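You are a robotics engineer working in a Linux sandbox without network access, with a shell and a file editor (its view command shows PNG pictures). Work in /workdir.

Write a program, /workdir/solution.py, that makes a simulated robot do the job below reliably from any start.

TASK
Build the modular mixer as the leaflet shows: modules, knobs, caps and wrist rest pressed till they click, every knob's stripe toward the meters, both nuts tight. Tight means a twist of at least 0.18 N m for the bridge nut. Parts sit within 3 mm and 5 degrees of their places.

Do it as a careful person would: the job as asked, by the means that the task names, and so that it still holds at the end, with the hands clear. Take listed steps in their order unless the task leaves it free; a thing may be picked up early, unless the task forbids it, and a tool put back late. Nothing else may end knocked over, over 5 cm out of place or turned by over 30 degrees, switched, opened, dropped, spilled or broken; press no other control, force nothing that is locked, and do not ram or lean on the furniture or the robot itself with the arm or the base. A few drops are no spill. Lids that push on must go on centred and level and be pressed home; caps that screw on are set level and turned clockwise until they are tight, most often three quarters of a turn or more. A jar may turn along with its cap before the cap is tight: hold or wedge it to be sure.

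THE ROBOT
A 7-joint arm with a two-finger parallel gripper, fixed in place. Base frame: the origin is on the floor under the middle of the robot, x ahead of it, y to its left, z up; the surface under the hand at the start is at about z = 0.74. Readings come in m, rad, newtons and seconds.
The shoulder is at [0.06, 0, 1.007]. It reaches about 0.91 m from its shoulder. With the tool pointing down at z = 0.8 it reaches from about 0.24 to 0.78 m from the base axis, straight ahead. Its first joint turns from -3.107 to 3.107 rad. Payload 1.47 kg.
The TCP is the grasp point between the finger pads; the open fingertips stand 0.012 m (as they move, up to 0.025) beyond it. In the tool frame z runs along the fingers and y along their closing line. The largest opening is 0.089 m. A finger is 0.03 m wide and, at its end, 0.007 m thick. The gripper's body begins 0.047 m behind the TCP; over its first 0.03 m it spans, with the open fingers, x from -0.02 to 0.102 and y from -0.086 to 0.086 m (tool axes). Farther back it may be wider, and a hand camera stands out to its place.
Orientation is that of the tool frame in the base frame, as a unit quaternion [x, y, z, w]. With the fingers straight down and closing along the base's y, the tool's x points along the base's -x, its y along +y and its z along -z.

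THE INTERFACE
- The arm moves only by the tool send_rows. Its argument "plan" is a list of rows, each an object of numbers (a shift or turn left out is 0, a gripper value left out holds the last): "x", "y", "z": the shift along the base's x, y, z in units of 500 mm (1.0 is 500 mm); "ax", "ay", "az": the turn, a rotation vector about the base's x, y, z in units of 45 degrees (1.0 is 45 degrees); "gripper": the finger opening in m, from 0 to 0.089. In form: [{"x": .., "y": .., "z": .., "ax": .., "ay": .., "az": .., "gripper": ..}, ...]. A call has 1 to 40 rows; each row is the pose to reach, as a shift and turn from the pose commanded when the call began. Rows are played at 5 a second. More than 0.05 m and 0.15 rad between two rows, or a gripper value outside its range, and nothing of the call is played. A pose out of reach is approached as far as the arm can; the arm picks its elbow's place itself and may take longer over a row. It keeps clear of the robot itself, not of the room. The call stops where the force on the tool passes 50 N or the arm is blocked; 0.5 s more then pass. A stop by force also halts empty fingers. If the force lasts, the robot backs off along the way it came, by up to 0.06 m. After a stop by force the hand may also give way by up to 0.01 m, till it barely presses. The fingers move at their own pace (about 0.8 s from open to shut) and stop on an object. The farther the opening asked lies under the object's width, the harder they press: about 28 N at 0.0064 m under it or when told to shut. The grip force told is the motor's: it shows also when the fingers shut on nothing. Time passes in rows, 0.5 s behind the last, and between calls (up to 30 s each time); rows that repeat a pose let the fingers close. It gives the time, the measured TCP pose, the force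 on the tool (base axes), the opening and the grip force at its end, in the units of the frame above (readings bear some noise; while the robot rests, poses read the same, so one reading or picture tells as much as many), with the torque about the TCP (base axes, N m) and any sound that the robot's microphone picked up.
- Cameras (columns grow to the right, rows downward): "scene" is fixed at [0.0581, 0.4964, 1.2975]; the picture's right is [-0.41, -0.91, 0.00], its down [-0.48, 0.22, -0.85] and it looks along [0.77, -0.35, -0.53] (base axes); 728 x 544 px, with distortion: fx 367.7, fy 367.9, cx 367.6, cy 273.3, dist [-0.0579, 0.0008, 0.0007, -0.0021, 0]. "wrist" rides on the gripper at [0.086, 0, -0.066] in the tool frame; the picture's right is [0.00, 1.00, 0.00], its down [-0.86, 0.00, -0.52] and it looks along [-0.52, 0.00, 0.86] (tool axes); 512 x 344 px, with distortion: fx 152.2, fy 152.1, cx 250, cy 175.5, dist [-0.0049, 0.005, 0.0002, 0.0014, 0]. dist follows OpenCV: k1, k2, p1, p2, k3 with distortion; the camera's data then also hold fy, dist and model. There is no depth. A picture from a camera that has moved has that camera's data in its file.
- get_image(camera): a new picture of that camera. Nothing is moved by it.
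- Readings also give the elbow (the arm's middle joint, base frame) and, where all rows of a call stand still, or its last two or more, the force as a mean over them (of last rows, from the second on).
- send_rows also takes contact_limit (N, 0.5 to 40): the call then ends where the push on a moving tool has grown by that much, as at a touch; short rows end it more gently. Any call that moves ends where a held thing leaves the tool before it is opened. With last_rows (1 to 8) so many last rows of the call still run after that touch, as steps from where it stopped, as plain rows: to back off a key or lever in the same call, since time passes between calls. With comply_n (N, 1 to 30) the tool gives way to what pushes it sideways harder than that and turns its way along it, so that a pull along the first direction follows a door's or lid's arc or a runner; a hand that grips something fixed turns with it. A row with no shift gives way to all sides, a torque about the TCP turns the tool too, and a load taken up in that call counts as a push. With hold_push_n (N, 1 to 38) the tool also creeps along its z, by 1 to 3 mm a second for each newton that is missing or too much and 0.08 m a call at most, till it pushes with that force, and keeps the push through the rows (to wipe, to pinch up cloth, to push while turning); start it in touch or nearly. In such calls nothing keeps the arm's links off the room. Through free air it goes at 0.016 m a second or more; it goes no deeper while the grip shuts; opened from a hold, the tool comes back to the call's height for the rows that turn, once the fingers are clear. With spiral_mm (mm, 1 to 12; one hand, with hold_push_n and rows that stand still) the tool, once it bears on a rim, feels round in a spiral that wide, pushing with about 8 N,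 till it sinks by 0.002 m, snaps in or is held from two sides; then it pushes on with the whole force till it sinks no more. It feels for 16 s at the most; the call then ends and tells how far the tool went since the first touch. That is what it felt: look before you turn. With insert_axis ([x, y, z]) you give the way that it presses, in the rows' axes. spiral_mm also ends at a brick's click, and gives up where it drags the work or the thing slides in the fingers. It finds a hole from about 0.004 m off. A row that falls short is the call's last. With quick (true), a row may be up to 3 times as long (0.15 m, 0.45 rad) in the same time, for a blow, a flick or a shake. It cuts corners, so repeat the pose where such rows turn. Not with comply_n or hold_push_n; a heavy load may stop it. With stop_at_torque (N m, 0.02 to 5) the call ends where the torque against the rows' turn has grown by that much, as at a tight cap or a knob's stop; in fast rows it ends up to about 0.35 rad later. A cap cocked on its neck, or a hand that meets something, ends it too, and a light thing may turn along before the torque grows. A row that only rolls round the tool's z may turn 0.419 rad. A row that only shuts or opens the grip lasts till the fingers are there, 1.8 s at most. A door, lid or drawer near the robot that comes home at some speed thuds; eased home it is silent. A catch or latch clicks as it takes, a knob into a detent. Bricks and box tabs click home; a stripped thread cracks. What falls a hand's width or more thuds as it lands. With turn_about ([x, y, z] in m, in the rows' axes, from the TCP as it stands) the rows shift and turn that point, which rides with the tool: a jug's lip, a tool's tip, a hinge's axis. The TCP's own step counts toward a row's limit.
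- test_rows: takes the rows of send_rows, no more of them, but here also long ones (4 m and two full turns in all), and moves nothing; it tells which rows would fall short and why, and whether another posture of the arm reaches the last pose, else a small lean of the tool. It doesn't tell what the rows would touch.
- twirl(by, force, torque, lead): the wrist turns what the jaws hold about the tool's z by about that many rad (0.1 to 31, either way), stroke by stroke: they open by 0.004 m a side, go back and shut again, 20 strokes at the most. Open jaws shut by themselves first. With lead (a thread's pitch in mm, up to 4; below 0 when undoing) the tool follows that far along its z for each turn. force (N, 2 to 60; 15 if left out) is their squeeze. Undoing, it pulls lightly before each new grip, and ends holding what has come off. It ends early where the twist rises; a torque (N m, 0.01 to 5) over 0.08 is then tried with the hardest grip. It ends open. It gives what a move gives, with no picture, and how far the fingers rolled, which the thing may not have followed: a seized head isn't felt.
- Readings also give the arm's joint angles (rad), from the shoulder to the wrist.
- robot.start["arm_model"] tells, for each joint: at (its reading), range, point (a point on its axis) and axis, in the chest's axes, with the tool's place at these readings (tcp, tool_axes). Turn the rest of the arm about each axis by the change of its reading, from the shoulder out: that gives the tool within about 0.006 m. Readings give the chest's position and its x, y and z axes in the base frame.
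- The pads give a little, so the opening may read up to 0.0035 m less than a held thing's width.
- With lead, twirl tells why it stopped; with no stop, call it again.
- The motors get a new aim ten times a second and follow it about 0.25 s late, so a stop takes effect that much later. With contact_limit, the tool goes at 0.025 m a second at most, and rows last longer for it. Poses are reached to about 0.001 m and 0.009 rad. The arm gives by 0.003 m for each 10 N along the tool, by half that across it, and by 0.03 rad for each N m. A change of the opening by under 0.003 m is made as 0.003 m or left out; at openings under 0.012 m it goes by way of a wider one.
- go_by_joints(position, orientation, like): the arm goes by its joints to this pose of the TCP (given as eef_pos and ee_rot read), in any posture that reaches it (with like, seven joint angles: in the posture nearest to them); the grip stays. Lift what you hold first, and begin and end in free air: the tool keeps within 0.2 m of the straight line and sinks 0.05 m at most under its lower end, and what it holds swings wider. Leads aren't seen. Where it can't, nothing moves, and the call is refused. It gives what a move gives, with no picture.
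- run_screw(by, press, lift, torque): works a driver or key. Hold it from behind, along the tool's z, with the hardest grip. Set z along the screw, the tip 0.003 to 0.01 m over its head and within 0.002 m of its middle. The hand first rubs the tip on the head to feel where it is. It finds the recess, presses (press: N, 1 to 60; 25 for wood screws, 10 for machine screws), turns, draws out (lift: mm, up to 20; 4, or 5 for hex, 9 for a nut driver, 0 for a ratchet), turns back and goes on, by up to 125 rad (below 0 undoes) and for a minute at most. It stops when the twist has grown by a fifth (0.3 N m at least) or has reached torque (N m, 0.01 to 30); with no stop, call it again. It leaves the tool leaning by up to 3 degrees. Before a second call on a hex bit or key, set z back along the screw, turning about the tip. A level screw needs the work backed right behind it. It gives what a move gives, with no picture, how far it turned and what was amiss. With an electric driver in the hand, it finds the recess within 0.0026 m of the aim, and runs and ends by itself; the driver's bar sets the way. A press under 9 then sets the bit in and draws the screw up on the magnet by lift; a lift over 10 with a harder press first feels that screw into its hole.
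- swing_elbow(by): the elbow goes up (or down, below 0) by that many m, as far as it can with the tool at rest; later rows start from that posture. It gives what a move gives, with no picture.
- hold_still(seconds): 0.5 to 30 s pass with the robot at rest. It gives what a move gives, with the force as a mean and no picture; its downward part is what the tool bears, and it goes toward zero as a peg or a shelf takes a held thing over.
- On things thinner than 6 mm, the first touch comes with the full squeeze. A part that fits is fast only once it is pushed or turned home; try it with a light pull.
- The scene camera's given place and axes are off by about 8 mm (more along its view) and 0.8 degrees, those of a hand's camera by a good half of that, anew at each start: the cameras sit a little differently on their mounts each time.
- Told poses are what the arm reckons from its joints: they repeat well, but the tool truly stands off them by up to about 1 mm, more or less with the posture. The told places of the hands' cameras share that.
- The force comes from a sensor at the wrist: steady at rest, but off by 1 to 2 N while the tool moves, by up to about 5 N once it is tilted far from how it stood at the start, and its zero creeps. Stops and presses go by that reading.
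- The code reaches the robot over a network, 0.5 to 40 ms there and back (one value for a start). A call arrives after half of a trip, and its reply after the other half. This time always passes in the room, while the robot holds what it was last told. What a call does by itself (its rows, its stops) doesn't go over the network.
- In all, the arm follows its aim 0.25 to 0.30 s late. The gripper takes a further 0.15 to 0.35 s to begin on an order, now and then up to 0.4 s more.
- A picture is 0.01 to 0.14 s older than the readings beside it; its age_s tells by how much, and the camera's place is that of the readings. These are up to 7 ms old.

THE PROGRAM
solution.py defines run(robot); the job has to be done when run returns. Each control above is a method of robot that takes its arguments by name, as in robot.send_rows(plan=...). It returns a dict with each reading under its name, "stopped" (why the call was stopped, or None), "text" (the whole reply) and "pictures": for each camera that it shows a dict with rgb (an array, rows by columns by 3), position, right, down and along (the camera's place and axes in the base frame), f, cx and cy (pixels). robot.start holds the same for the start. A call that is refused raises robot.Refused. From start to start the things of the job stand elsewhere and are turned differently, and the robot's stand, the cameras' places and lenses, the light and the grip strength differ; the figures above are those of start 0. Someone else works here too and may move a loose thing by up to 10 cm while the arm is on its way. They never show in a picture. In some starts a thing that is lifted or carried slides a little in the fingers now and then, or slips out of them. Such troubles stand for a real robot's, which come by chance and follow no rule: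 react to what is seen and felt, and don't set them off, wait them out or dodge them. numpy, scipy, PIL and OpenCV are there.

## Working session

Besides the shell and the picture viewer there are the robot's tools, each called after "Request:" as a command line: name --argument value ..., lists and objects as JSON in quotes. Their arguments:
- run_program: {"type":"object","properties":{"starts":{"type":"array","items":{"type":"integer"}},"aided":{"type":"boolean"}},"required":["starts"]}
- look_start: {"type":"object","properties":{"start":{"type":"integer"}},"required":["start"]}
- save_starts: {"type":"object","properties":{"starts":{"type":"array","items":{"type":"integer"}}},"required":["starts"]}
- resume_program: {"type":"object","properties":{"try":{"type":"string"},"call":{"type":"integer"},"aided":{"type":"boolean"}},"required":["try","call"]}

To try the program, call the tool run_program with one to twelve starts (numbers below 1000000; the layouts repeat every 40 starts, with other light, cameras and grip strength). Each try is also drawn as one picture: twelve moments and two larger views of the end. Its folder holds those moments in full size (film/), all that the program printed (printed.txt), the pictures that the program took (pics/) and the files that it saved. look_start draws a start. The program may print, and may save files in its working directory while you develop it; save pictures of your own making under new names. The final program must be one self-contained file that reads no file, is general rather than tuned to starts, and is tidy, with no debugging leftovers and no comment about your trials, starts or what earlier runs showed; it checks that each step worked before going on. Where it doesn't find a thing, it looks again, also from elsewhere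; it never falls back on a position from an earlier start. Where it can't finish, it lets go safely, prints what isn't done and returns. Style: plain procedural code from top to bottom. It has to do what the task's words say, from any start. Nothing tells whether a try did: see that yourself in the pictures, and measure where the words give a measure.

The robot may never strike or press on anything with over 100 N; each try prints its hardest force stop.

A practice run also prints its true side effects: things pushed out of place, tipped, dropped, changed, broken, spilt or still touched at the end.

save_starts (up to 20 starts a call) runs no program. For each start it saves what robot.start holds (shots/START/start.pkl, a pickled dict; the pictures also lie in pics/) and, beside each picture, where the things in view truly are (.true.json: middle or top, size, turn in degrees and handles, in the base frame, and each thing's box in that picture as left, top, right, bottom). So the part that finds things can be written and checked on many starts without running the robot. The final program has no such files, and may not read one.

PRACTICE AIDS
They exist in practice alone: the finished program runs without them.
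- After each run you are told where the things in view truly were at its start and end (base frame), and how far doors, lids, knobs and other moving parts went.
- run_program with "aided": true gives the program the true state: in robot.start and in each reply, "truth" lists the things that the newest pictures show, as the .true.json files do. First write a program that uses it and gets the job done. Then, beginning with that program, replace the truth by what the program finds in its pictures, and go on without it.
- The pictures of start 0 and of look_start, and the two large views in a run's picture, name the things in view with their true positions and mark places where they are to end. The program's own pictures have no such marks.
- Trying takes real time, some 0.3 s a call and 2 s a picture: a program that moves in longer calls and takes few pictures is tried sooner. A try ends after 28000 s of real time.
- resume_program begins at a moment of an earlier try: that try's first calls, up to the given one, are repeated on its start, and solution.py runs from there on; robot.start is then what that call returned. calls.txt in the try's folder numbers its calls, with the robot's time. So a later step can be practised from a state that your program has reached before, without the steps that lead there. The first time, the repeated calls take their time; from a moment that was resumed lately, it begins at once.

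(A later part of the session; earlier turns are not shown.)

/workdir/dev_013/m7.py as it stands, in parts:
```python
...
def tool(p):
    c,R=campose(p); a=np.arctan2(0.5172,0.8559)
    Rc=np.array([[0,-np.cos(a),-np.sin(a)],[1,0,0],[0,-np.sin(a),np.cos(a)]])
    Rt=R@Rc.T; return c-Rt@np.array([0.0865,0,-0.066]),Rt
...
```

```bash
cd /workdir && cat > dev/lg.sh <<'E'
#!/bin/sh
# lg.sh RUN from to : compact log between call numbers
awk -v a=${2:-0} -v b=${3:-99999} '{ if (match($0,/^  #[0-9]+/)) n=substr($0,4,RLENGTH-3)+0; if (n>=a && n<=b) print }' /workdir/runs/$1/log.txt | sed -e 's/ joints allow a turn about the tool.s z of: \[[^]]*\]//' -e 's/; the commanded pose now lies.*//' -e "s/'contact_limit': /cl/; s/'hold_push_n': /hp/; s/ j7 [-0-9.]*//; s/^ *//" | cut -c1-${4:-200}
E
chmod +x dev/lg.sh; dev/lg.sh 013_start6 168 235; echo ......; dev/lg.sh 013_start6 490 600 600
```

```text
#168 6{hp25} t333 p[472.2 -21.9 812.3] F[-11.2 0.6 22.3] Tz0.10 w7.9 g28 heard: snap
PRESS module4.line True : snap
#169 3 t335 p[472.1 -21.8 812.3] F[0.2 0.2 0.2] Tz0.00 w16.3 g0
#170 4 t336 p[471.1 -22.2 842.3] F[-0.1 0.6 0.3] Tz-0.01 w16.3 g0
ADVANCE knob5.red tries 0 call 170
#171 13 t342 p[639.8 9.6 819.2] F[0.1 0.2 0.5] Tz0.00 w88.8 g0
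confirm @172 knob5.red True 0.98 (641.1 -34.9 740.0|-91.3 -0.0 -0.0) moved 0.8 ERR[0.1 0.1 0.0|-2.3] tilt 0 push
inspect knob5.red (641.0 -34.9 740.0|-91.3 -0.0 0.0) ERR[0.0 0.1 0.0|-2.3] tilt 0 push
PLAN knob5.red cost 0.33 w19 tilt 0 spin -1.1 seat (66.0 59.0 46.2|0.0 0.0 0.0) 0.2s
#173 8 t345 p[641.5 -35.3 817.2] F[0.0 0.1 0.5] Tz0.00 w66.0 g0
confirm @174 knob5.red True 1.01 (641.4 -35.7 740.0|-88.7 -0.0 0.0) moved 0.9 ERR[0.4 -0.7 0.0|0.3] tilt 0 push
#175 2 t346 p[640.9 -35.9 817.0] F[0.1 0.2 0.3] Tz-0.01 w30.7 g0
#176 4 t348 p[641.0 -36.4 795.5] F[0.0 0.4 0.5] Tz-0.01 w30.7 g0
#177 2 t349 p[640.1 -35.8 795.6] F[0.0 0.2 0.2] Tz-0.01 w30.7 g0
#178 2 t350 p[641.4 -35.5 795.7] F[0.1 0.2 0.3] Tz-0.01 w30.7 g0
#179 2 t350 p[640.0 -35.6 795.7] F[0.0 0.1 0.2] Tz-0.01 w30.7 g0
#180 7{cl6} t352 p[640.0 -35.9 770.1] F[0.0 0.3 0.4] Tz-0.01 w30.7 g0
#181 3 t354 p[640.0 -35.9 770.3] F[0.3 0.3 1.0] Tz-0.01 w18.0 g27
#182 14 t358 p[536.9 -66.3 837.3] F[0.2 0.2 0.2] Tz-0.01 w18.0 g28
frame @183 0.74 (-0.3 0.4 -0.0|-0.1 -0.0 0.0) ERR[0.7 0.0 -0.5|-0.2] tilt 0 mixe
grip @183 knob5.red 0.87 change (0.3 0.3 0.6|1.1 1.8 -0.5) ERR[0.3 -0.4 0.0|-1.1] tilt 1 push
#184 2 t359 p[537.6 -67.2 831.9] F[0.3 0.3 0.1] Tz-0.01 w18.0 g28
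#185 2 t360 p[537.1 -66.2 831.8] F[0.1 0.2 0.3] Tz-0.01 w18.0 g28
#186 2 t361 p[537.1 -66.2 831.9] F[0.2 0.2 0.3] Tz-0.02 w18.0 g28
#187 2 t362 p[537.6 -66.7 831.8] F[0.2 0.2 0.3] Tz0.00 w18.0 g28
lined True (-0.1 0.4 15.3|-0.4 0.3 -0.0)
#188 10{cl3} t364 p[537.5 -67.0 817.8] F[0.0 0.4 1.2] Tz0.00 w18.0 g28 stopped in row 10: TOUCH
above 1.3
#189 6{hp14} t366 p[537.3 -67.1 816.8] F[-6.7 1.3 14.1] Tz0.01 w18.0 g28 heard: snap
PRESS knob5.red True : snap
#190 3 t368 p[537.2 -67.1 816.8] F[0.3 0.2 0.3] Tz0.00 w27.1 g0
#191 4 t370 p[537.9 -67.3 850.7] F[0.0 0.2 0.2] Tz-0.01 w27.1 g0
#192 2 t370 p[536.9 -66.8 856.9] F[0.3 0.1 0.1] Tz0.00 w60.0 g0
frame @193 0.73 (0.0 -0.1 -0.0|0.1 -0.0 0.0) ERR[0.6 0.0 -0.5|-0.0] tilt 0 mixe
ADVANCE knob8.red tries 0 call 193
#194 12 t376 p[651.8 -54.9 819.4] F[0.3 0.2 0.2] Tz-0.01 w88.8 g0
confirm @195 knob8.red True 1.03 (671.0 -97.5 740.0|-10.6 -0.0 -0.0) moved 1.0 ERR[1.0 -0.5 -0.0|-0.6] tilt 0 push
inspect knob8.red (671.0 -97.5 740.0|-10.6 -0.0 -0.0) ERR[1.0 -0.5 -0.0|-0.6] tilt 0 push
PLAN knob8.red cost 0.90 w19 tilt 0 spin 2.3 seat (-66.0 59.0 46.2|0.0 0.0 0.0) 0.2s
#196 31 t383 p[670.0 -97.2 811.2] F[0.2 0.3 0.2] Tz-0.01 w66.0 g0
confirm @197 knob8.red True 0.96 (670.6 -96.3 740.0|-14.8 -0.0 -0.0) moved 1.2 ERR[0.6 0.7 -0.0|-4.8] tilt 0 push
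#198 2 t385 p[669.1 -96.1 811.5] F[0.3 0.4 0.2] Tz-0.01 w30.7 g0
#199 3 t386 p[669.2 -96.2 794.6] F[0.1 0.3 0.3] Tz0.00 w30.7 g0
#200 2 t387 p[670.0 -97.0 795.0] F[0.2 0.2 0.2] Tz0.00 w30.7 g0
#201 2 t388 p[670.1 -95.7 794.7] F[0.2 0.2 0.0] Tz0.01 w30.7 g0
#202 2 t389 p[669.3 -96.8 794.8] F[0.3 0.2 0.2] Tz0.01 w30.7 g0
#203 5{cl6} t390 p[669.5 -96.6 776.3] F[0.2 0.4 0.2] Tz0.00 w30.7 g0
#204 3 t392 p[669.5 -96.6 776.5] F[0.2 0.4 0.1] Tz0.00 w18.0 g27
#205 17 t394 p[639.0 -47.1 832.2] F[0.4 0.1 -0.1] Tz0.00 w0.0 g23 stopped in row 6: the held thing left the tool; 
LOSE knob8.red (639.7 -47.0 795.7|-34.7 0.2 0.0) call 205 by ['advance', 'mount', 'line_up', 'still_held']
#206 3 t396 p[639.0 -47.3 832.3] F[0.3 0.4 0.0] Tz0.00 w30.7 g0
#207 3 t397 p[639.3 -47.4 882.6] F[0.3 0.4 -0.1] Tz-0.01 w30.7 g0
lined False 
RECOVER ['knob8.red'] call 207
#208 34 t404 p[656.6 -6.4 900.4] F[0.5 0.3 0.0] Tz-0.01 w88.8 g0
#210 20 t409 p[594.6 -43.6 900.3] F[0.5 0.5 0.1] Tz0.00 w88.8 g0
#212 20 t414 p[650.2 -90.8 900.7] F[0.3 0.5 0.0] Tz0.00 w88.8 g0
FOUND 1s mount (0.1 -0.9 -5.4|0.3 0.3 0.1) missing []
frame0.None (478.6 0.0 740.0|-90.0 -0.0 0.0) ERR[0.6 0.0 -0.5|-0.0] tilt 0 mixe
knob8.red (661.3 -83.1 740.0|-21.5 -0.0 0.0) ERR[0.3 -0.1 0.0|-3.5] tilt 0 push
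ADVANCE knob9.blue tries 0 call 213
#214 21 t421 p[393.5 -256.7 819.2] F[0.3 0.2 0.2] Tz0.00 w88.8 g0
confirm @215 knob9.blue True 0.93 (420.8 -221.4 740.0|-121.0 0.0 0.0) moved 1.1 ERR[0.8 -0.4 -0.0|0.0] tilt 0 push
inspect knob9.blue (420.8 -221.4 740.0|-120.9 0.0 0.0) ERR[0.8 -0.4 -0.0|0.1] tilt 0 push
PLAN knob9.blue cost 0.30 w19 tilt 0 spin 0.0 seat (22.0 25.0 46.2|0.0 0.0 0.0) 0.2s
#216 17 t426 p[419.9 -221.6 804.4] F[0.3 0.2 0.1] Tz0.00 w66.0 g0
confirm @217 knob9.blue True 1.02 (421.5 -222.1 740.0|-122.2 0.0 0.0) moved 1.1 ERR[1.5 -1.1 -0.0|-1.2] tilt 0 push
#218 2 t428 p[420.6 -222.0 804.2] F[0.2 0.3 -0.1] Tz0.00 w30.7 g0
#219 2 t429 p[420.7 -222.2 795.2] F[0.3 0.3 -0.1] Tz0.00 w30.7 g0
#220 2 t430 p[421.2 -221.4 795.1] F[0.2 0.4 0.0] Tz0.00 w30.7 g0
#221 2 t430 p[421.2 -221.5 795.0] F[0.1 0.3 0.0] Tz0.00 w30.7 g0
#222 2 t431 p[420.5 -222.3 795.1] F[0.2 0.2 0.0] Tz-0.01 w30.7 g0
#223 7{cl6} t433 p[420.5 -222.4 769.6] F[0.2 0.4 0.1] Tz0.01 w30.7 g0
#224 3 t435 p[420.5 -222.4 769.6] F[0.3 0.3 0.1] Tz0.00 w18.7 g28
#225 16 t439 p[502.6 -21.9 836.9] F[0.5 0.4 0.0] Tz0.00 w18.7 g28
frame @226 0.77 (0.5 -0.0 -0.0|0.0 -0.0 0.0) ERR[0.6 -0.5 -0.5|-0.0] tilt 0 mixe
grip @226 knob9.blue 0.81 change (0.1 0.2 0.5|0.4 1.6 -0.2) ERR[1.5 -0.1 -0.1|-1.2] tilt 0 push
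#227 2 t440 p[503.1 -22.0 830.8] F[0.2 0.4 0.0] Tz0.00 w18.7 g28
#228 2 t441 p[503.7 -22.6 830.9] F[0.3 0.3 0.0] Tz0.00 w18.7 g28
#229 2 t442 p[502.8 -22.1 830.9] F[0.4 0.5 -0.1] Tz0.01 w18.7 g28
#230 2 t443 p[503.0 -23.5 830.8] F[0.3 0.4 0.0] Tz-0.01 w18.7 g28
lined True (1.2 -0.3 14.7|0.3 -0.1 -0.1)
#231 10{cl3} t444 p[503.5 -23.5 826.2] F[0.1 0.4 0.5] Tz0.02 w18.7 g28 stopped in row 5: TOUCH
above 10.1
#232 6{hp8} t446 p[503.9 -23.0 817.0] F[0.5 2.0 4.6] Tz0.00 w18.7 g27
above 0.9
#233 6{hp14} t448 p[504.3 -22.1 816.1] F[-3.5 1.6 14.0] Tz-0.01 w18.7 g28 heard: snap
PRESS knob9.blue True : snap
#234 3 t450 p[504.3 -22.1 816.1] F[0.3 0.3 0.0] Tz-0.01 w28.1 g0
#235 4 t451 p[503.1 -23.1 848.6] F[0.3 0.2 -0.2] Tz0.01 w28.1 g0
......
#490 23 t858 p[417.3 19.9 833.3] F[0.4 -0.2 0.4] Tz0.01 w24.0 g28
frame @491 0.72 (-0.4 -1.2 -0.0|0.0 -0.0 -0.0) ERR[-0.0 -0.2 -0.5|0.0] tilt 0 mixe
grip @491 cap16.white 0.75 change (-0.6 1.4 0.7|0.1 -0.2 0.2) ERR[-0.4 -0.2 -1.0|-0.2] tilt 0 fade
#492 2 t860 p[417.8 20.6 827.7] F[0.4 -0.4 0.3] Tz0.00 w24.0 g28
#493 2 t860 p[417.7 20.4 827.7] F[0.4 -0.4 0.3] Tz0.01 w24.0 g28
#494 2 t862 p[417.6 21.6 828.1] F[0.4 -0.3 0.4] Tz-0.01 w24.0 g28
#495 2 t862 p[418.1 20.9 828.0] F[0.4 -0.3 0.3] Tz0.00 w24.0 g27
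lined True (0.1 0.4 13.7|0.2 -0.2 0.0)
#496 10{cl3} t864 p[418.0 20.6 821.8] F[0.1 -0.1 1.1] Tz-0.01 w24.0 g28 stopped in row 6: TOUCH
above 7.5
#497 6{hp8} t866 p[417.6 21.0 814.8] F[-4.1 -0.4 9.9] Tz0.02 w24.0 g29
above 0.5
#498 6{hp12} t868 p[417.2 21.0 813.8] F[-7.4 0.5 13.5] Tz0.01 w24.0 g28 heard: snap
PRESS cap16.white True : snap
#499 3 t870 p[417.2 21.0 813.8] F[0.4 -0.3 0.3] Tz0.01 w33.6 g0
#500 4 t871 p[417.8 21.3 848.9] F[0.4 -0.1 0.2] Tz0.01 w33.6 g0
ADVANCE bridge17.None tries 0 call 500
#501 27 t877 p[671.1 -273.9 855.2] F[0.3 -0.1 0.2] Tz0.01 w88.8 g0
confirm @502 bridge17.None True 0.98 (653.9 -315.3 740.0|-176.8 -0.0 -0.0) moved 1.1 ERR[0.9 -0.3 -0.0|0.2] tilt 0 mete
inspect bridge17.None (653.9 -315.3 740.0|-176.8 -0.0 -0.0) ERR[0.9 -0.3 -0.0|0.2] tilt 0 mete
PLAN bridge17.None cost 0.31 w36 tilt 0 spin 0.5 seat (0.0 103.2 45.0|0.0 0.0 0.0) 0.2s
#503 21 t883 p[653.0 -315.7 811.5] F[0.2 0.0 0.4] Tz0.01 w82.8 g0
confirm @504 bridge17.None True 0.97 (653.9 -315.4 740.0|-176.8 0.0 -0.0) moved 0.1 ERR[0.9 -0.4 -0.0|0.2] tilt 0 mete
#505 2 t884 p[653.0 -315.7 811.5] F[0.3 0.0 0.4] Tz0.00 w48.0 g0
#506 2 t886 p[653.3 -316.0 805.0] F[0.4 0.0 0.4] Tz0.01 w48.0 g0
#507 2 t886 p[652.9 -314.3 805.2] F[0.5 0.0 0.4] Tz0.01 w48.0 g0
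#508 2 t887 p[653.2 -314.8 805.5] F[0.3 -0.2 0.5] Tz0.00 w48.0 g0
#509 2 t888 p[653.2 -314.8 805.5] F[0.4 -0.1 0.4] Tz0.01 w48.0 g0
#510 7{cl6} t890 p[653.2 -315.1 776.5] F[0.5 -0.1 0.5] Tz0.00 w48.0 g0
#511 3 t892 p[653.3 -315.0 776.7] F[0.4 0.3 0.7] Tz0.02 w36.0 g28
#512 24 t897 p[580.5 0.0 871.6] F[0.6 -0.1 -2.1] Tz-0.01 w36.0 g28
frame @513 0.76 (-0.2 1.2 0.0|0.0 -0.0 -0.0) ERR[1.1 -0.0 -0.5|0.0] tilt 0 mixe
grip @513 bridge17.None 0.69 change (-1.4 0.6 1.5|-0.2 -1.4 -0.1) ERR[0.8 -1.0 1.5|0.1] tilt 0 mete
#514 2 t898 p[580.9 0.1 867.4] F[0.5 -0.2 -2.3] Tz0.01 w36.0 g28
#515 2 t899 p[580.9 0.0 867.5] F[0.5 -0.2 -2.4] Tz0.01 w36.0 g28
#516 2 t900 p[581.4 0.4 866.9] F[0.4 -0.3 -1.9] Tz0.01 w36.0 g28
lined True (0.1 0.3 43.8|-0.1 -0.1 -0.1)
#517 25{cl3} t901 p[581.5 0.4 866.9] F[0.5 0.0 -2.0] Tz0.01 w36.0 g28 stopped in row 3: TOUCH
above 43.8
#518 6{hp8} t903 p[581.0 0.2 855.2] F[-1.2 -2.1 -1.2] Tz0.12 w36.0 g28
above 32.1
#519 6{hp8, 'spiral_mm': 3} t923 p[580.0 -1.3 824.0] F[-0.3 -0.8 6.6] Tz-0.01 w36.0 g28 the tool went since the first touch: [-0.0009, -0.002, -0.0023]
above 0.9
PRESS bridge17.None True 
#520 3 t925 p[580.4 -1.5 824.0] F[0.5 -0.1 0.1] Tz0.01 w45.6 g0
#521 4 t926 p[578.7 -1.3 858.9] F[0.3 0.1 0.1] Tz0.01 w45.6 g0
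ADVANCE rest18.None tries 0 call 521
#522 27 t934 p[391.7 413.8 848.7] F[0.5 0.0 0.2] Tz0.01 w88.8 g0
confirm @523 rest18.None True 0.91 (358.2 441.1 740.0|99.6 0.0 -0.0) moved 0.9 
inspect rest18.None (358.2 441.1 740.0|99.6 0.0 -0.0) 
PLAN rest18.None cost 0.31 w30 tilt 0 spin 0.8 seat (0.0 -107.0 45.0|180.0 0.0 0.0) 0.2s
#524 11 t937 p[356.8 441.4 803.7] F[0.4 -0.1 0.2] Tz0.01 w76.8 g0
confirm @525 rest18.None True 0.90 (357.8 441.0 740.0|99.5 0.0 -0.0) moved 0.3 
#526 2 t938 p[356.9 441.4 803.7] F[0.4 -0.1 0.1] Tz0.02 w42.0 g0
#527 3 t939 p[356.9 441.6 792.4] F[0.3 -0.2 0.0] Tz0.00 w42.0 g0
#528 2 t940 p[357.2 440.9 792.5] F[0.4 -0.1 0.2] Tz0.01 w42.0 g0
#529 2 t941 p[357.0 441.0 792.5] F[0.3 0.0 0.1] Tz0.00 w42.0 g0
#530 2 t942 p[357.1 441.0 792.4] F[0.4 -0.1 0.2] Tz0.01 w42.0 g0
#531 6{cl6} t944 p[356.4 441.3 767.8] F[0.3 -0.2 0.2] Tz0.02 w42.0 g0
#532 3 t946 p[356.4 441.4 768.0] F[-0.3 -0.8 2.5] Tz-0.05 w30.0 g28
#533 30 t952 p[371.2 0.2 831.6] F[0.5 0.0 -0.5] Tz0.01 w30.0 g28
frame @534 0.72 (-0.1 -0.5 -0.0|-0.0 0.0 -0.0) ERR[0.6 0.0 -0.5|-0.0] tilt 0 mixe
grip @534 rest18.None 0.74 change (-0.1 0.3 2.0|0.3 0.8 0.1) 
#535 2 t954 p[370.6 0.9 827.3] F[0.3 0.0 -0.6] Tz0.00 w30.0 g28
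#536 2 t954 p[370.8 0.9 827.5] F[0.3 0.0 -0.6] Tz0.00 w30.0 g27
#537 2 t956 p[370.1 1.6 827.2] F[0.4 0.0 -0.6] Tz0.01 w30.0 g28
#538 2 t956 p[370.2 0.9 827.6] F[0.3 0.0 -0.7] Tz0.01 w30.0 g28
lined True (-0.2 0.1 12.3|-0.3 -0.0 0.0)
#539 9{cl3} t958 p[370.4 0.6 824.6] F[0.0 -0.3 -0.7] Tz0.01 w30.0 g28 stopped in row 4: TOUCH
above 9.3
#540 6{hp8} t959 p[371.0 0.1 818.4] F[-1.5 -3.3 7.5] Tz0.06 w30.0 g28
above 3.1
#541 6{hp16} t961 p[371.3 0.1 818.3] F[-5.2 -3.4 15.5] Tz0.04 w30.0 g28
above 3.0
#542 6{hp24} t963 p[371.3 -0.1 817.4] F[-8.9 -3.8 23.2] Tz0.01 w30.0 g28 heard: snap
PRESS rest18.None True : snap
#543 3 t965 p[371.2 -0.2 817.3] F[0.2 0.1 -0.1] Tz0.00 w39.1 g0
#544 4 t967 p[370.3 0.7 848.2] F[0.2 0.1 -0.1] Tz-0.01 w39.1 g0
ADVANCE nut19.gold tries 0 call 544
#545 9 t971 p[300.4 -46.1 833.7] F[0.3 0.0 0.3] Tz0.01 w88.8 g0
confirm @546 nut19.gold True 0.90 (304.6 -1.8 740.0|-0.0 -0.0 -0.0) moved 0.5 
inspect nut19.gold (304.6 -1.8 740.0|0.0 0.0 -0.0) 
PLAN nut19.gold cost 0.30 w26 tilt 0 spin 0.0 seat (87.5 106.7 75.0|90.0 0.0 0.0) 0.5s
#547 17 t976 p[304.1 -1.2 805.2] F[0.4 -0.1 0.1] Tz0.00 w72.7 g0
confirm @548 nut19.gold True 0.95 (304.8 -1.6 740.0|0.0 -0.0 -0.0) moved 0.2 
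#549 2 t977 p[304.4 -1.4 805.4] F[0.3 -0.1 0.2] Tz0.00 w37.9 g0
#550 3 t978 p[304.2 -1.3 793.0] F[0.2 0.2 0.1] Tz0.01 w37.9 g0
#551 2 t979 p[304.0 -1.5 793.0] F[0.2 0.1 0.3] Tz0.01 w37.9 g0
#552 2 t980 p[304.2 -1.3 793.1] F[0.3 0.0 0.2] Tz0.00 w37.9 g0
#553 2 t981 p[304.1 -1.4 793.1] F[0.3 0.0 0.2] Tz0.01 w37.9 g0
#554 6{cl6} t983 p[303.9 -1.8 770.3] F[0.3 0.1 0.2] Tz0.01 w37.9 g0
#555 3 t985 p[303.9 -1.8 770.3] F[0.2 -0.1 0.2] Tz0.01 w25.6 g28
#556 23 t990 p[584.3 -87.8 865.2] F[0.3 0.2 -0.6] Tz0.00 w25.6 g28
frame @557 0.77 (0.4 -0.1 -0.0|-0.2 0.0 0.0) ERR[0.6 -0.4 -0.5|-0.3] tilt 0 mixe
grip @557 nut19.gold 0.78 change (0.4 0.0 -0.5|-0.0 0.8 -0.2) 
#558 2 t991 p[584.0 -88.7 858.6] F[0.4 0.2 -0.5] Tz0.00 w25.6 g27
#559 2 t992 p[583.9 -88.7 858.3] F[0.3 0.2 -0.6] Tz0.00 w25.6 g28
lined True (-0.1 -0.2 13.7|-0.1 -0.0 -0.0)
#560 10{cl3} t994 p[584.1 -88.3 851.8] F[0.2 -0.1 0.3] Tz0.01 w25.6 g28 stopped in row 5: TOUCH
above 7.2
PRESS nut19.gold True 
#561 twirl{'by': 20, 'force': 15, 'torque': 0.28, 'lead': 1.0} t1058 p[584.4 -88.6 849.2] F[-0.1 0.1 -0.1] Tz0.01 w38.4 g0 fingers rolled: 18.675 strokes: 7
#562 twirl{'by': 20, 'force': 15, 'torque': 0.28, 'lead': 1.0} t1118 p[583.6 -89.2 847.5] F[0.1 0.1 0.0] Tz0.01 w38.4 g0 fingers rolled: 16.232 strokes: 6
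#563 twirl{'by': 20, 'force': 15, 'torque': 0.28, 'lead': 1.0} t1143 p[584.5 -88.1 847.8] F[-0.3 0.1 0.0] Tz0.00 w38.4 g0 fingers rolled: 2.339 strokes: 3 stopped: the twist at the wrist rose to the torque asked for
#564 3 t1144 p[584.7 -88.1 887.7] F[0.0 0.2 0.0] Tz0.00 w38.4 g0
ADVANCE nut20.gold tries 0 call 564
#565 10 t1148 p[581.3 -122.1 818.2] F[-0.1 0.0 -0.2] Tz0.00 w88.3 g0
confirm @566 nut20.gold True 0.93 (571.4 -165.4 740.0|-0.0 0.0 0.0) moved 0.1 
inspect nut20.gold (571.4 -165.4 740.0|-0.0 0.0 -0.0) 
PLAN nut20.gold cost 0.31 w26 tilt 0 spin -0.9 seat (-87.5 106.7 75.0|150.0 0.0 0.0) 0.3s
#567 11 t1152 p[570.9 -166.2 805.4] F[-0.1 -0.1 -0.1] Tz0.00 w72.5 g0
confirm @568 nut20.gold True 0.97 (571.7 -165.7 740.0|-0.0 0.0 -0.0) moved 0.5 
#569 2 t1154 p[570.8 -166.1 805.5] F[-0.1 0.0 -0.1] Tz0.00 w37.6 g0
#570 3 t1155 p[570.9 -166.1 792.8] F[0.0 -0.1 -0.1] Tz0.02 w37.6 g0
#571 2 t1156 p[570.7 -165.6 792.7] F[-0.3 -0.1 -0.2] Tz0.00 w37.6 g0
#572 2 t1157 p[570.8 -165.6 792.6] F[-0.1 0.0 0.1] Tz0.00 w37.6 g0
#573 2 t1158 p[570.6 -165.7 792.5] F[-0.2 0.0 0.1] Tz0.00 w37.6 g0
#574 6{cl6} t1159 p[570.6 -165.7 770.2] F[-0.1 -0.1 0.1] Tz0.00 w37.6 g0
#575 3 t1161 p[570.5 -165.7 770.2] F[-0.3 -0.1 0.1] Tz0.01 w26.0 g28
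#576 22 t1166 p[584.4 86.3 865.3] F[-0.3 0.1 -0.6] Tz-0.01 w25.6 g28
frame @577 0.72 (-0.4 0.5 0.0|0.2 -0.0 -0.0) ERR[1.1 -0.0 -0.5|-0.0] tilt 0 mixe
grip @577 nut20.gold 0.86 change (0.1 0.1 -0.3|-0.0 1.0 0.0) 
#578 2 t1167 p[585.3 87.5 858.4] F[-0.1 0.0 -0.5] Tz0.00 w25.6 g28
#579 2 t1168 p[585.4 87.5 858.3] F[0.0 0.2 -0.4] Tz-0.01 w25.6 g28
#580 2 t1169 p[585.5 87.6 859.3] F[0.0 0.1 -0.7] Tz0.00 w25.6 g28
#581 2 t1170 p[585.5 87.5 859.2] F[0.1 0.2 -0.6] Tz0.00 w25.6 g28
lined True (-0.0 0.0 14.4|0.2 -0.0 0.1)
#582 10{cl3} t1172 p[584.9 87.5 851.8] F[-0.3 0.0 0.1] Tz0.01 w25.6 g28 stopped in row 5: TOUCH
above 7.0
PRESS nut20.gold True 
#583 twirl{'by': 20, 'force': 15, 'torque': 0.28, 'lead': 1.0} t1235 p[584.3 87.3 849.3] F[-0.2 0.4 0.2] Tz-0.01 w38.4 g0 fingers rolled: 18.675 strokes: 7
#584 twirl{'by': 20, 'force': 15, 'torque': 0.28, 'lead': 1.0} t1297 p[584.2 87.7 847.0] F[-0.2 0.6 0.1] Tz-0.01 w38.4 g0 fingers rolled: 15.359 strokes: 6
#585 twirl{'by': 20, 'force': 15, 'torque': 0.28, 'lead': 1.0} t1332 p[583.5 87.6 847.5] F[-0.3 0.9 0.2] Tz-0.03 w38.9 g0 fingers rolled: 4.049 strokes: 4 stopped: the twist at the wrist rose to the torque asked for
#586 3 t1333 p[583.5 86.8 887.4] F[-0.3 0.7 0.3] Tz-0.02 w38.9 g0
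#587 14 t1337 p[444.9 66.5 1000.0] F[-0.2 0.6 0.3] Tz-0.06 w88.8 g0
```

```bash
cd /workdir && cat > dev/sm.sh <<'E'
#!/bin/sh
# sm.sh RUN : events only
grep -vE '^  #|^confirm @[0-9]+ [a-zA-Z0-9.]+ True|^frame @|^grip @|^inspect|^      above|^lined True|^     ' /workdir/runs/$1/log.txt | grep -vE '^PRESS.*True|^ADVANCE.*tries 0|^PLAN.*seat' | cut -c1-${2:-170}
E
chmod +x dev/sm.sh; dev/sm.sh 013_start16; grep -E "^(grip|frame|lined)" runs/013_start16/log.txt | cut -c1-150 | head -70
```

```text
FOUND 4s mount (1.4 2.0 1.2|0.2 -0.0 0.2) missing []
PLAN module2.None cost 1.34 w37 tilt 3 spin -1.5 land (428.2 274.9 759.9|5.8 -87.5 -0.0) side [-1.  0. -0.] 0.4s
PLAN module4.None cost 1.62 w8 tilt 42 spin 0.9 land (448.0 440.0 739.8|-166.7 0.0 0.0) side [ 0.  0. -1.] 0.4s
ADVANCE module4.None tries 1 call 112
ADVANCE module2.None tries 1 call 136
PLAN module2.None cost 1.63 w8 tilt 43 spin -1.2 land (424.0 296.0 739.8|6.2 0.0 -0.0) side [ 0.  0. -1.] 0.4s
ADVANCE module2.None tries 2 call 153
PLAN bridge17.None cost 0.33 w36 tilt 12 spin 0.5 land (568.0 -256.0 740.0|-178.3 0.0 -0.0) side [ 0.  0. -1.] 0.5s
ADVANCE bridge17.None tries 1 call 505
frame @45 0.86 (0.1 -0.1 0.0|-0.0 -0.0 0.0) ERR[-0.1 0.2 -0.5|0.3] tilt 0 mixe
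grip @45 module1.master 0.83 change (0.1 0.1 -0.4|-0.0 0.2 -0.0) ERR[0.5 -0.0 0.4|0.1] tilt 0 mast
lined True (0.2 0.4 39.8|-0.2 -0.1 0.5)
frame @67 0.80 (-0.9 0.2 0.0|-0.0 0.0 0.0) ERR[-0.2 -0.7 -0.5|0.3] tilt 0 mixe
grip @67 module3.mic 0.77 change (-0.4 0.1 0.0|-0.1 -0.6 -0.1) ERR[0.2 -0.4 0.2|-0.3] tilt 0 micr
lined True (0.3 -0.1 39.6|-0.1 -0.0 0.2)
grip @91 module2.None 0.63 change (-0.1 -0.1 0.1|0.2 -0.1 -0.2) ERR[0.1 -0.5 0.2|3.3] tilt 87 guit
grip @108 module4.None 0.71 change (-0.4 0.1 0.3|0.1 -0.6 0.3) ERR[-0.6 -0.3 0.1|-0.1] tilt 0 line
frame @125 0.83 (0.8 0.0 0.0|-0.1 0.0 -0.0) ERR[-0.3 0.1 -0.5|0.1] tilt 0 mixe
grip @125 module4.line 0.74 change (0.4 -0.0 0.1|0.3 1.0 0.0) ERR[0.5 0.2 0.7|0.2] tilt 0 line
lined True (-0.7 -1.2 39.7|-0.0 0.5 -0.1)
grip @149 module2.None 0.82 change (-0.8 -0.1 0.7|0.1 -1.2 -0.2) ERR[0.6 -0.1 0.4|0.2] tilt 1 guit
frame @166 0.70 (-0.3 0.3 0.0|0.1 -0.0 0.0) ERR[-0.5 -0.2 -0.5|0.2] tilt 0 mixe
grip @166 module2.guitar 0.82 change (0.5 -0.1 -0.3|0.1 0.0 0.3) ERR[0.2 0.4 -0.1|0.2] tilt 0 guit
lined True (-0.1 -0.1 40.0|-0.0 0.2 -0.1)
frame @189 0.71 (0.0 -0.0 0.0|-0.1 -0.0 0.0) ERR[-0.5 -0.2 -0.5|0.1] tilt 0 mixe
grip @189 knob11.blue 0.79 change (0.6 -0.1 -0.0|0.5 4.1 0.0) ERR[0.4 0.7 -0.2|-0.0] tilt 1 push
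lined True (-0.4 -0.2 15.3|0.3 0.0 0.2)
frame @199 0.71 (0.1 -0.2 0.0|-0.0 -0.0 0.0) ERR[-0.3 -0.0 -0.5|0.1] tilt 0 mixe
frame @210 0.70 (0.3 0.2 -0.0|0.0 -0.0 0.0) ERR[-0.5 0.3 -0.5|0.1] tilt 0 mixe
grip @210 knob9.blue 0.80 change (0.6 -0.1 0.3|-0.8 2.2 -0.1) ERR[0.3 0.5 0.3|0.5] tilt 0 push
lined True (1.1 -0.3 15.5|-0.1 -0.1 0.1)
frame @220 0.73 (-0.2 0.1 -0.0|0.0 -0.0 0.0) ERR[-0.6 0.1 -0.5|0.2] tilt 0 mixe
frame @233 0.68 (0.2 -0.4 -0.0|0.1 -0.0 -0.0) ERR[-0.2 0.3 -0.5|0.2] tilt 0 mixe
grip @233 knob5.red 0.66 change (0.0 -0.0 -0.3|-1.8 -2.8 0.3) ERR[-1.0 0.4 -0.5|2.7] tilt 0 push
lined True (-0.0 -0.0 14.9|-0.1 -0.1 -0.2)
frame @243 0.67 (-1.1 0.3 -0.0|-0.1 -0.0 0.0) ERR[-0.5 -0.8 -0.5|0.1] tilt 0 mixe
frame @256 0.73 (0.8 0.0 0.0|-0.0 -0.0 0.0) ERR[-0.5 0.0 -0.5|0.1] tilt 0 mixe
grip @256 knob12.blue 0.81 change (0.5 -0.1 0.3|1.0 1.9 0.0) ERR[0.4 -0.2 0.1|-0.6] tilt 1 push
lined True (0.3 0.1 14.9|-0.1 -0.3 -0.2)
frame @266 0.74 (0.1 0.1 -0.0|0.0 -0.0 0.0) ERR[-0.6 0.1 -0.5|0.1] tilt 0 mixe
frame @279 0.73 (-0.2 -0.2 -0.0|0.1 0.0 0.0) ERR[-0.4 -0.1 -0.5|0.2] tilt 0 mixe
grip @279 knob6.red 0.84 change (0.3 -0.1 0.0|-2.4 2.1 -0.2) ERR[0.3 0.4 -0.2|1.4] tilt 0 push
lined True (0.1 0.0 14.7|-0.2 -0.1 -0.1)
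frame @289 0.77 (0.2 -0.1 -0.0|-0.0 0.0 0.0) ERR[-0.3 0.1 -0.5|0.2] tilt 0 mixe
frame @302 0.75 (-0.1 0.6 -0.0|0.1 -0.0 -0.0) ERR[-0.8 -0.1 -0.5|0.2] tilt 0 mixe
grip @302 knob7.red 0.74 change (0.4 -0.1 0.1|2.6 2.2 0.3) ERR[0.7 0.4 0.0|0.5] tilt 0 push
lined True (-0.5 0.0 15.4|0.0 0.4 0.1)
frame @312 0.76 (0.1 0.1 -0.0|0.0 -0.0 -0.0) ERR[-0.9 -0.0 -0.5|0.3] tilt 0 mixe
frame @324 0.75 (-0.1 -0.0 0.0|-0.0 -0.0 -0.0) ERR[-0.9 -0.1 -0.5|0.2] tilt 0 mixe
frame @336 0.76 (-0.0 0.0 -0.0|0.0 -0.0 -0.0) ERR[-0.9 -0.2 -0.5|0.3] tilt 0 mixe
frame @348 0.76 (-0.1 -0.2 -0.0|0.0 -0.0 -0.0) ERR[-0.7 -0.3 -0.5|0.3] tilt 0 mixe
frame @371 0.75 (0.1 -0.2 0.0|-0.1 0.0 0.0) ERR[-0.5 -0.2 -0.5|0.2] tilt 0 mixe
grip @371 knob8.red 0.83 change (0.4 -0.1 0.2|0.6 1.6 -0.1) ERR[0.7 0.2 0.3|0.3] tilt 0 push
lined True (-0.5 -0.2 14.6|-0.2 -0.4 0.1)
frame @381 0.74 (0.2 0.2 0.0|-0.0 -0.0 0.0) ERR[-0.8 0.0 -0.5|0.2] tilt 0 mixe
frame @394 0.73 (-0.1 -0.1 -0.0|0.0 0.0 0.0) ERR[-0.6 -0.0 -0.5|0.2] tilt 0 mixe
grip @394 knob10.blue 0.83 change (-0.3 0.0 0.2|1.9 2.0 -0.3) ERR[0.4 -0.2 0.1|-0.8] tilt 1 push
lined True (0.5 -0.1 14.8|0.1 0.3 0.0)
frame @404 0.75 (0.2 0.0 -0.0|0.0 0.0 -0.0) ERR[-0.6 0.2 -0.5|0.2] tilt 0 mixe
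frame @417 0.73 (-0.1 -0.0 0.0|-0.1 -0.0 -0.0) ERR[-0.6 0.1 -0.5|0.2] tilt 0 mixe
grip @417 cap16.white 0.85 change (-0.6 -0.6 0.5|0.5 0.5 -0.1) ERR[-0.0 1.0 -1.0|-0.3] tilt 0 fade
lined True (0.1 0.2 13.6|0.1 -0.1 -0.3)
frame @438 0.73 (-0.2 -0.2 0.0|0.0 -0.0 -0.0) ERR[-0.4 -0.2 -0.5|0.2] tilt 0 mixe
grip @438 cap15.white 0.88 change (-0.1 -0.1 0.3|-0.1 0.5 0.1) 
lined True (1.0 -0.2 13.8|-0.1 -0.1 0.5)
frame @459 0.77 (0.4 -0.5 0.0|-0.1 0.0 0.0) ERR[0.0 0.3 -0.5|0.1] tilt 0 mixe
grip @459 cap13.white 0.85 change (-0.6 -0.6 0.4|0.6 1.3 0.1) 
lined True (0.1 0.0 14.1|0.2 -0.1 0.2)
frame @479 0.76 (-0.2 -0.0 0.0|0.1 0.0 0.0) ERR[0.1 0.1 -0.5|0.2] tilt 0 mixe
grip @479 cap14.white 0.82 change (-0.8 -0.7 0.4|0.6 1.5 -0.0) ERR[0.4 0.8 -0.3|-0.8] tilt 0 fade
lined True (0.3 0.9 14.0|0.2 0.1 -0.1)
grip @501 bridge17.None 0.84 change (-0.1 0.0 0.7|0.1 -0.1 -0.2) ERR[0.9 0.5 -0.7|0.2] tilt 0 mete
frame @518 0.75 (0.1 0.7 0.0|-0.1 -0.0 -0.0) ERR[-0.7 0.2 -0.5|0.1] tilt 0 mixe
grip @518 bridge17.None 0.88 change (0.2 -0.3 0.3|-0.0 -0.3 0.5) ERR[0.5 0.5 0.4|0.3] tilt 0 mete
lined True (0.5 0.2 43.2|0.2 -0.0 0.2)
frame @540 0.61 (-0.7 -0.9 -0.0|0.1 -0.0 -0.0) ERR[0.3 -0.5 -0.5|0.2] tilt 0 mixe
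grip @540 rest18.None 0.82 change (0.2 -0.1 0.6|0.1 0.3 0.1) 
lined True (-0.0 -0.2 11.9|-0.4 -0.2 0.1)
frame @564 0.65 (0.4 0.9 -0.0|-0.2 -0.0 -0.0) ERR[-0.7 -0.2 -0.5|0.0] tilt 0 mixe
```

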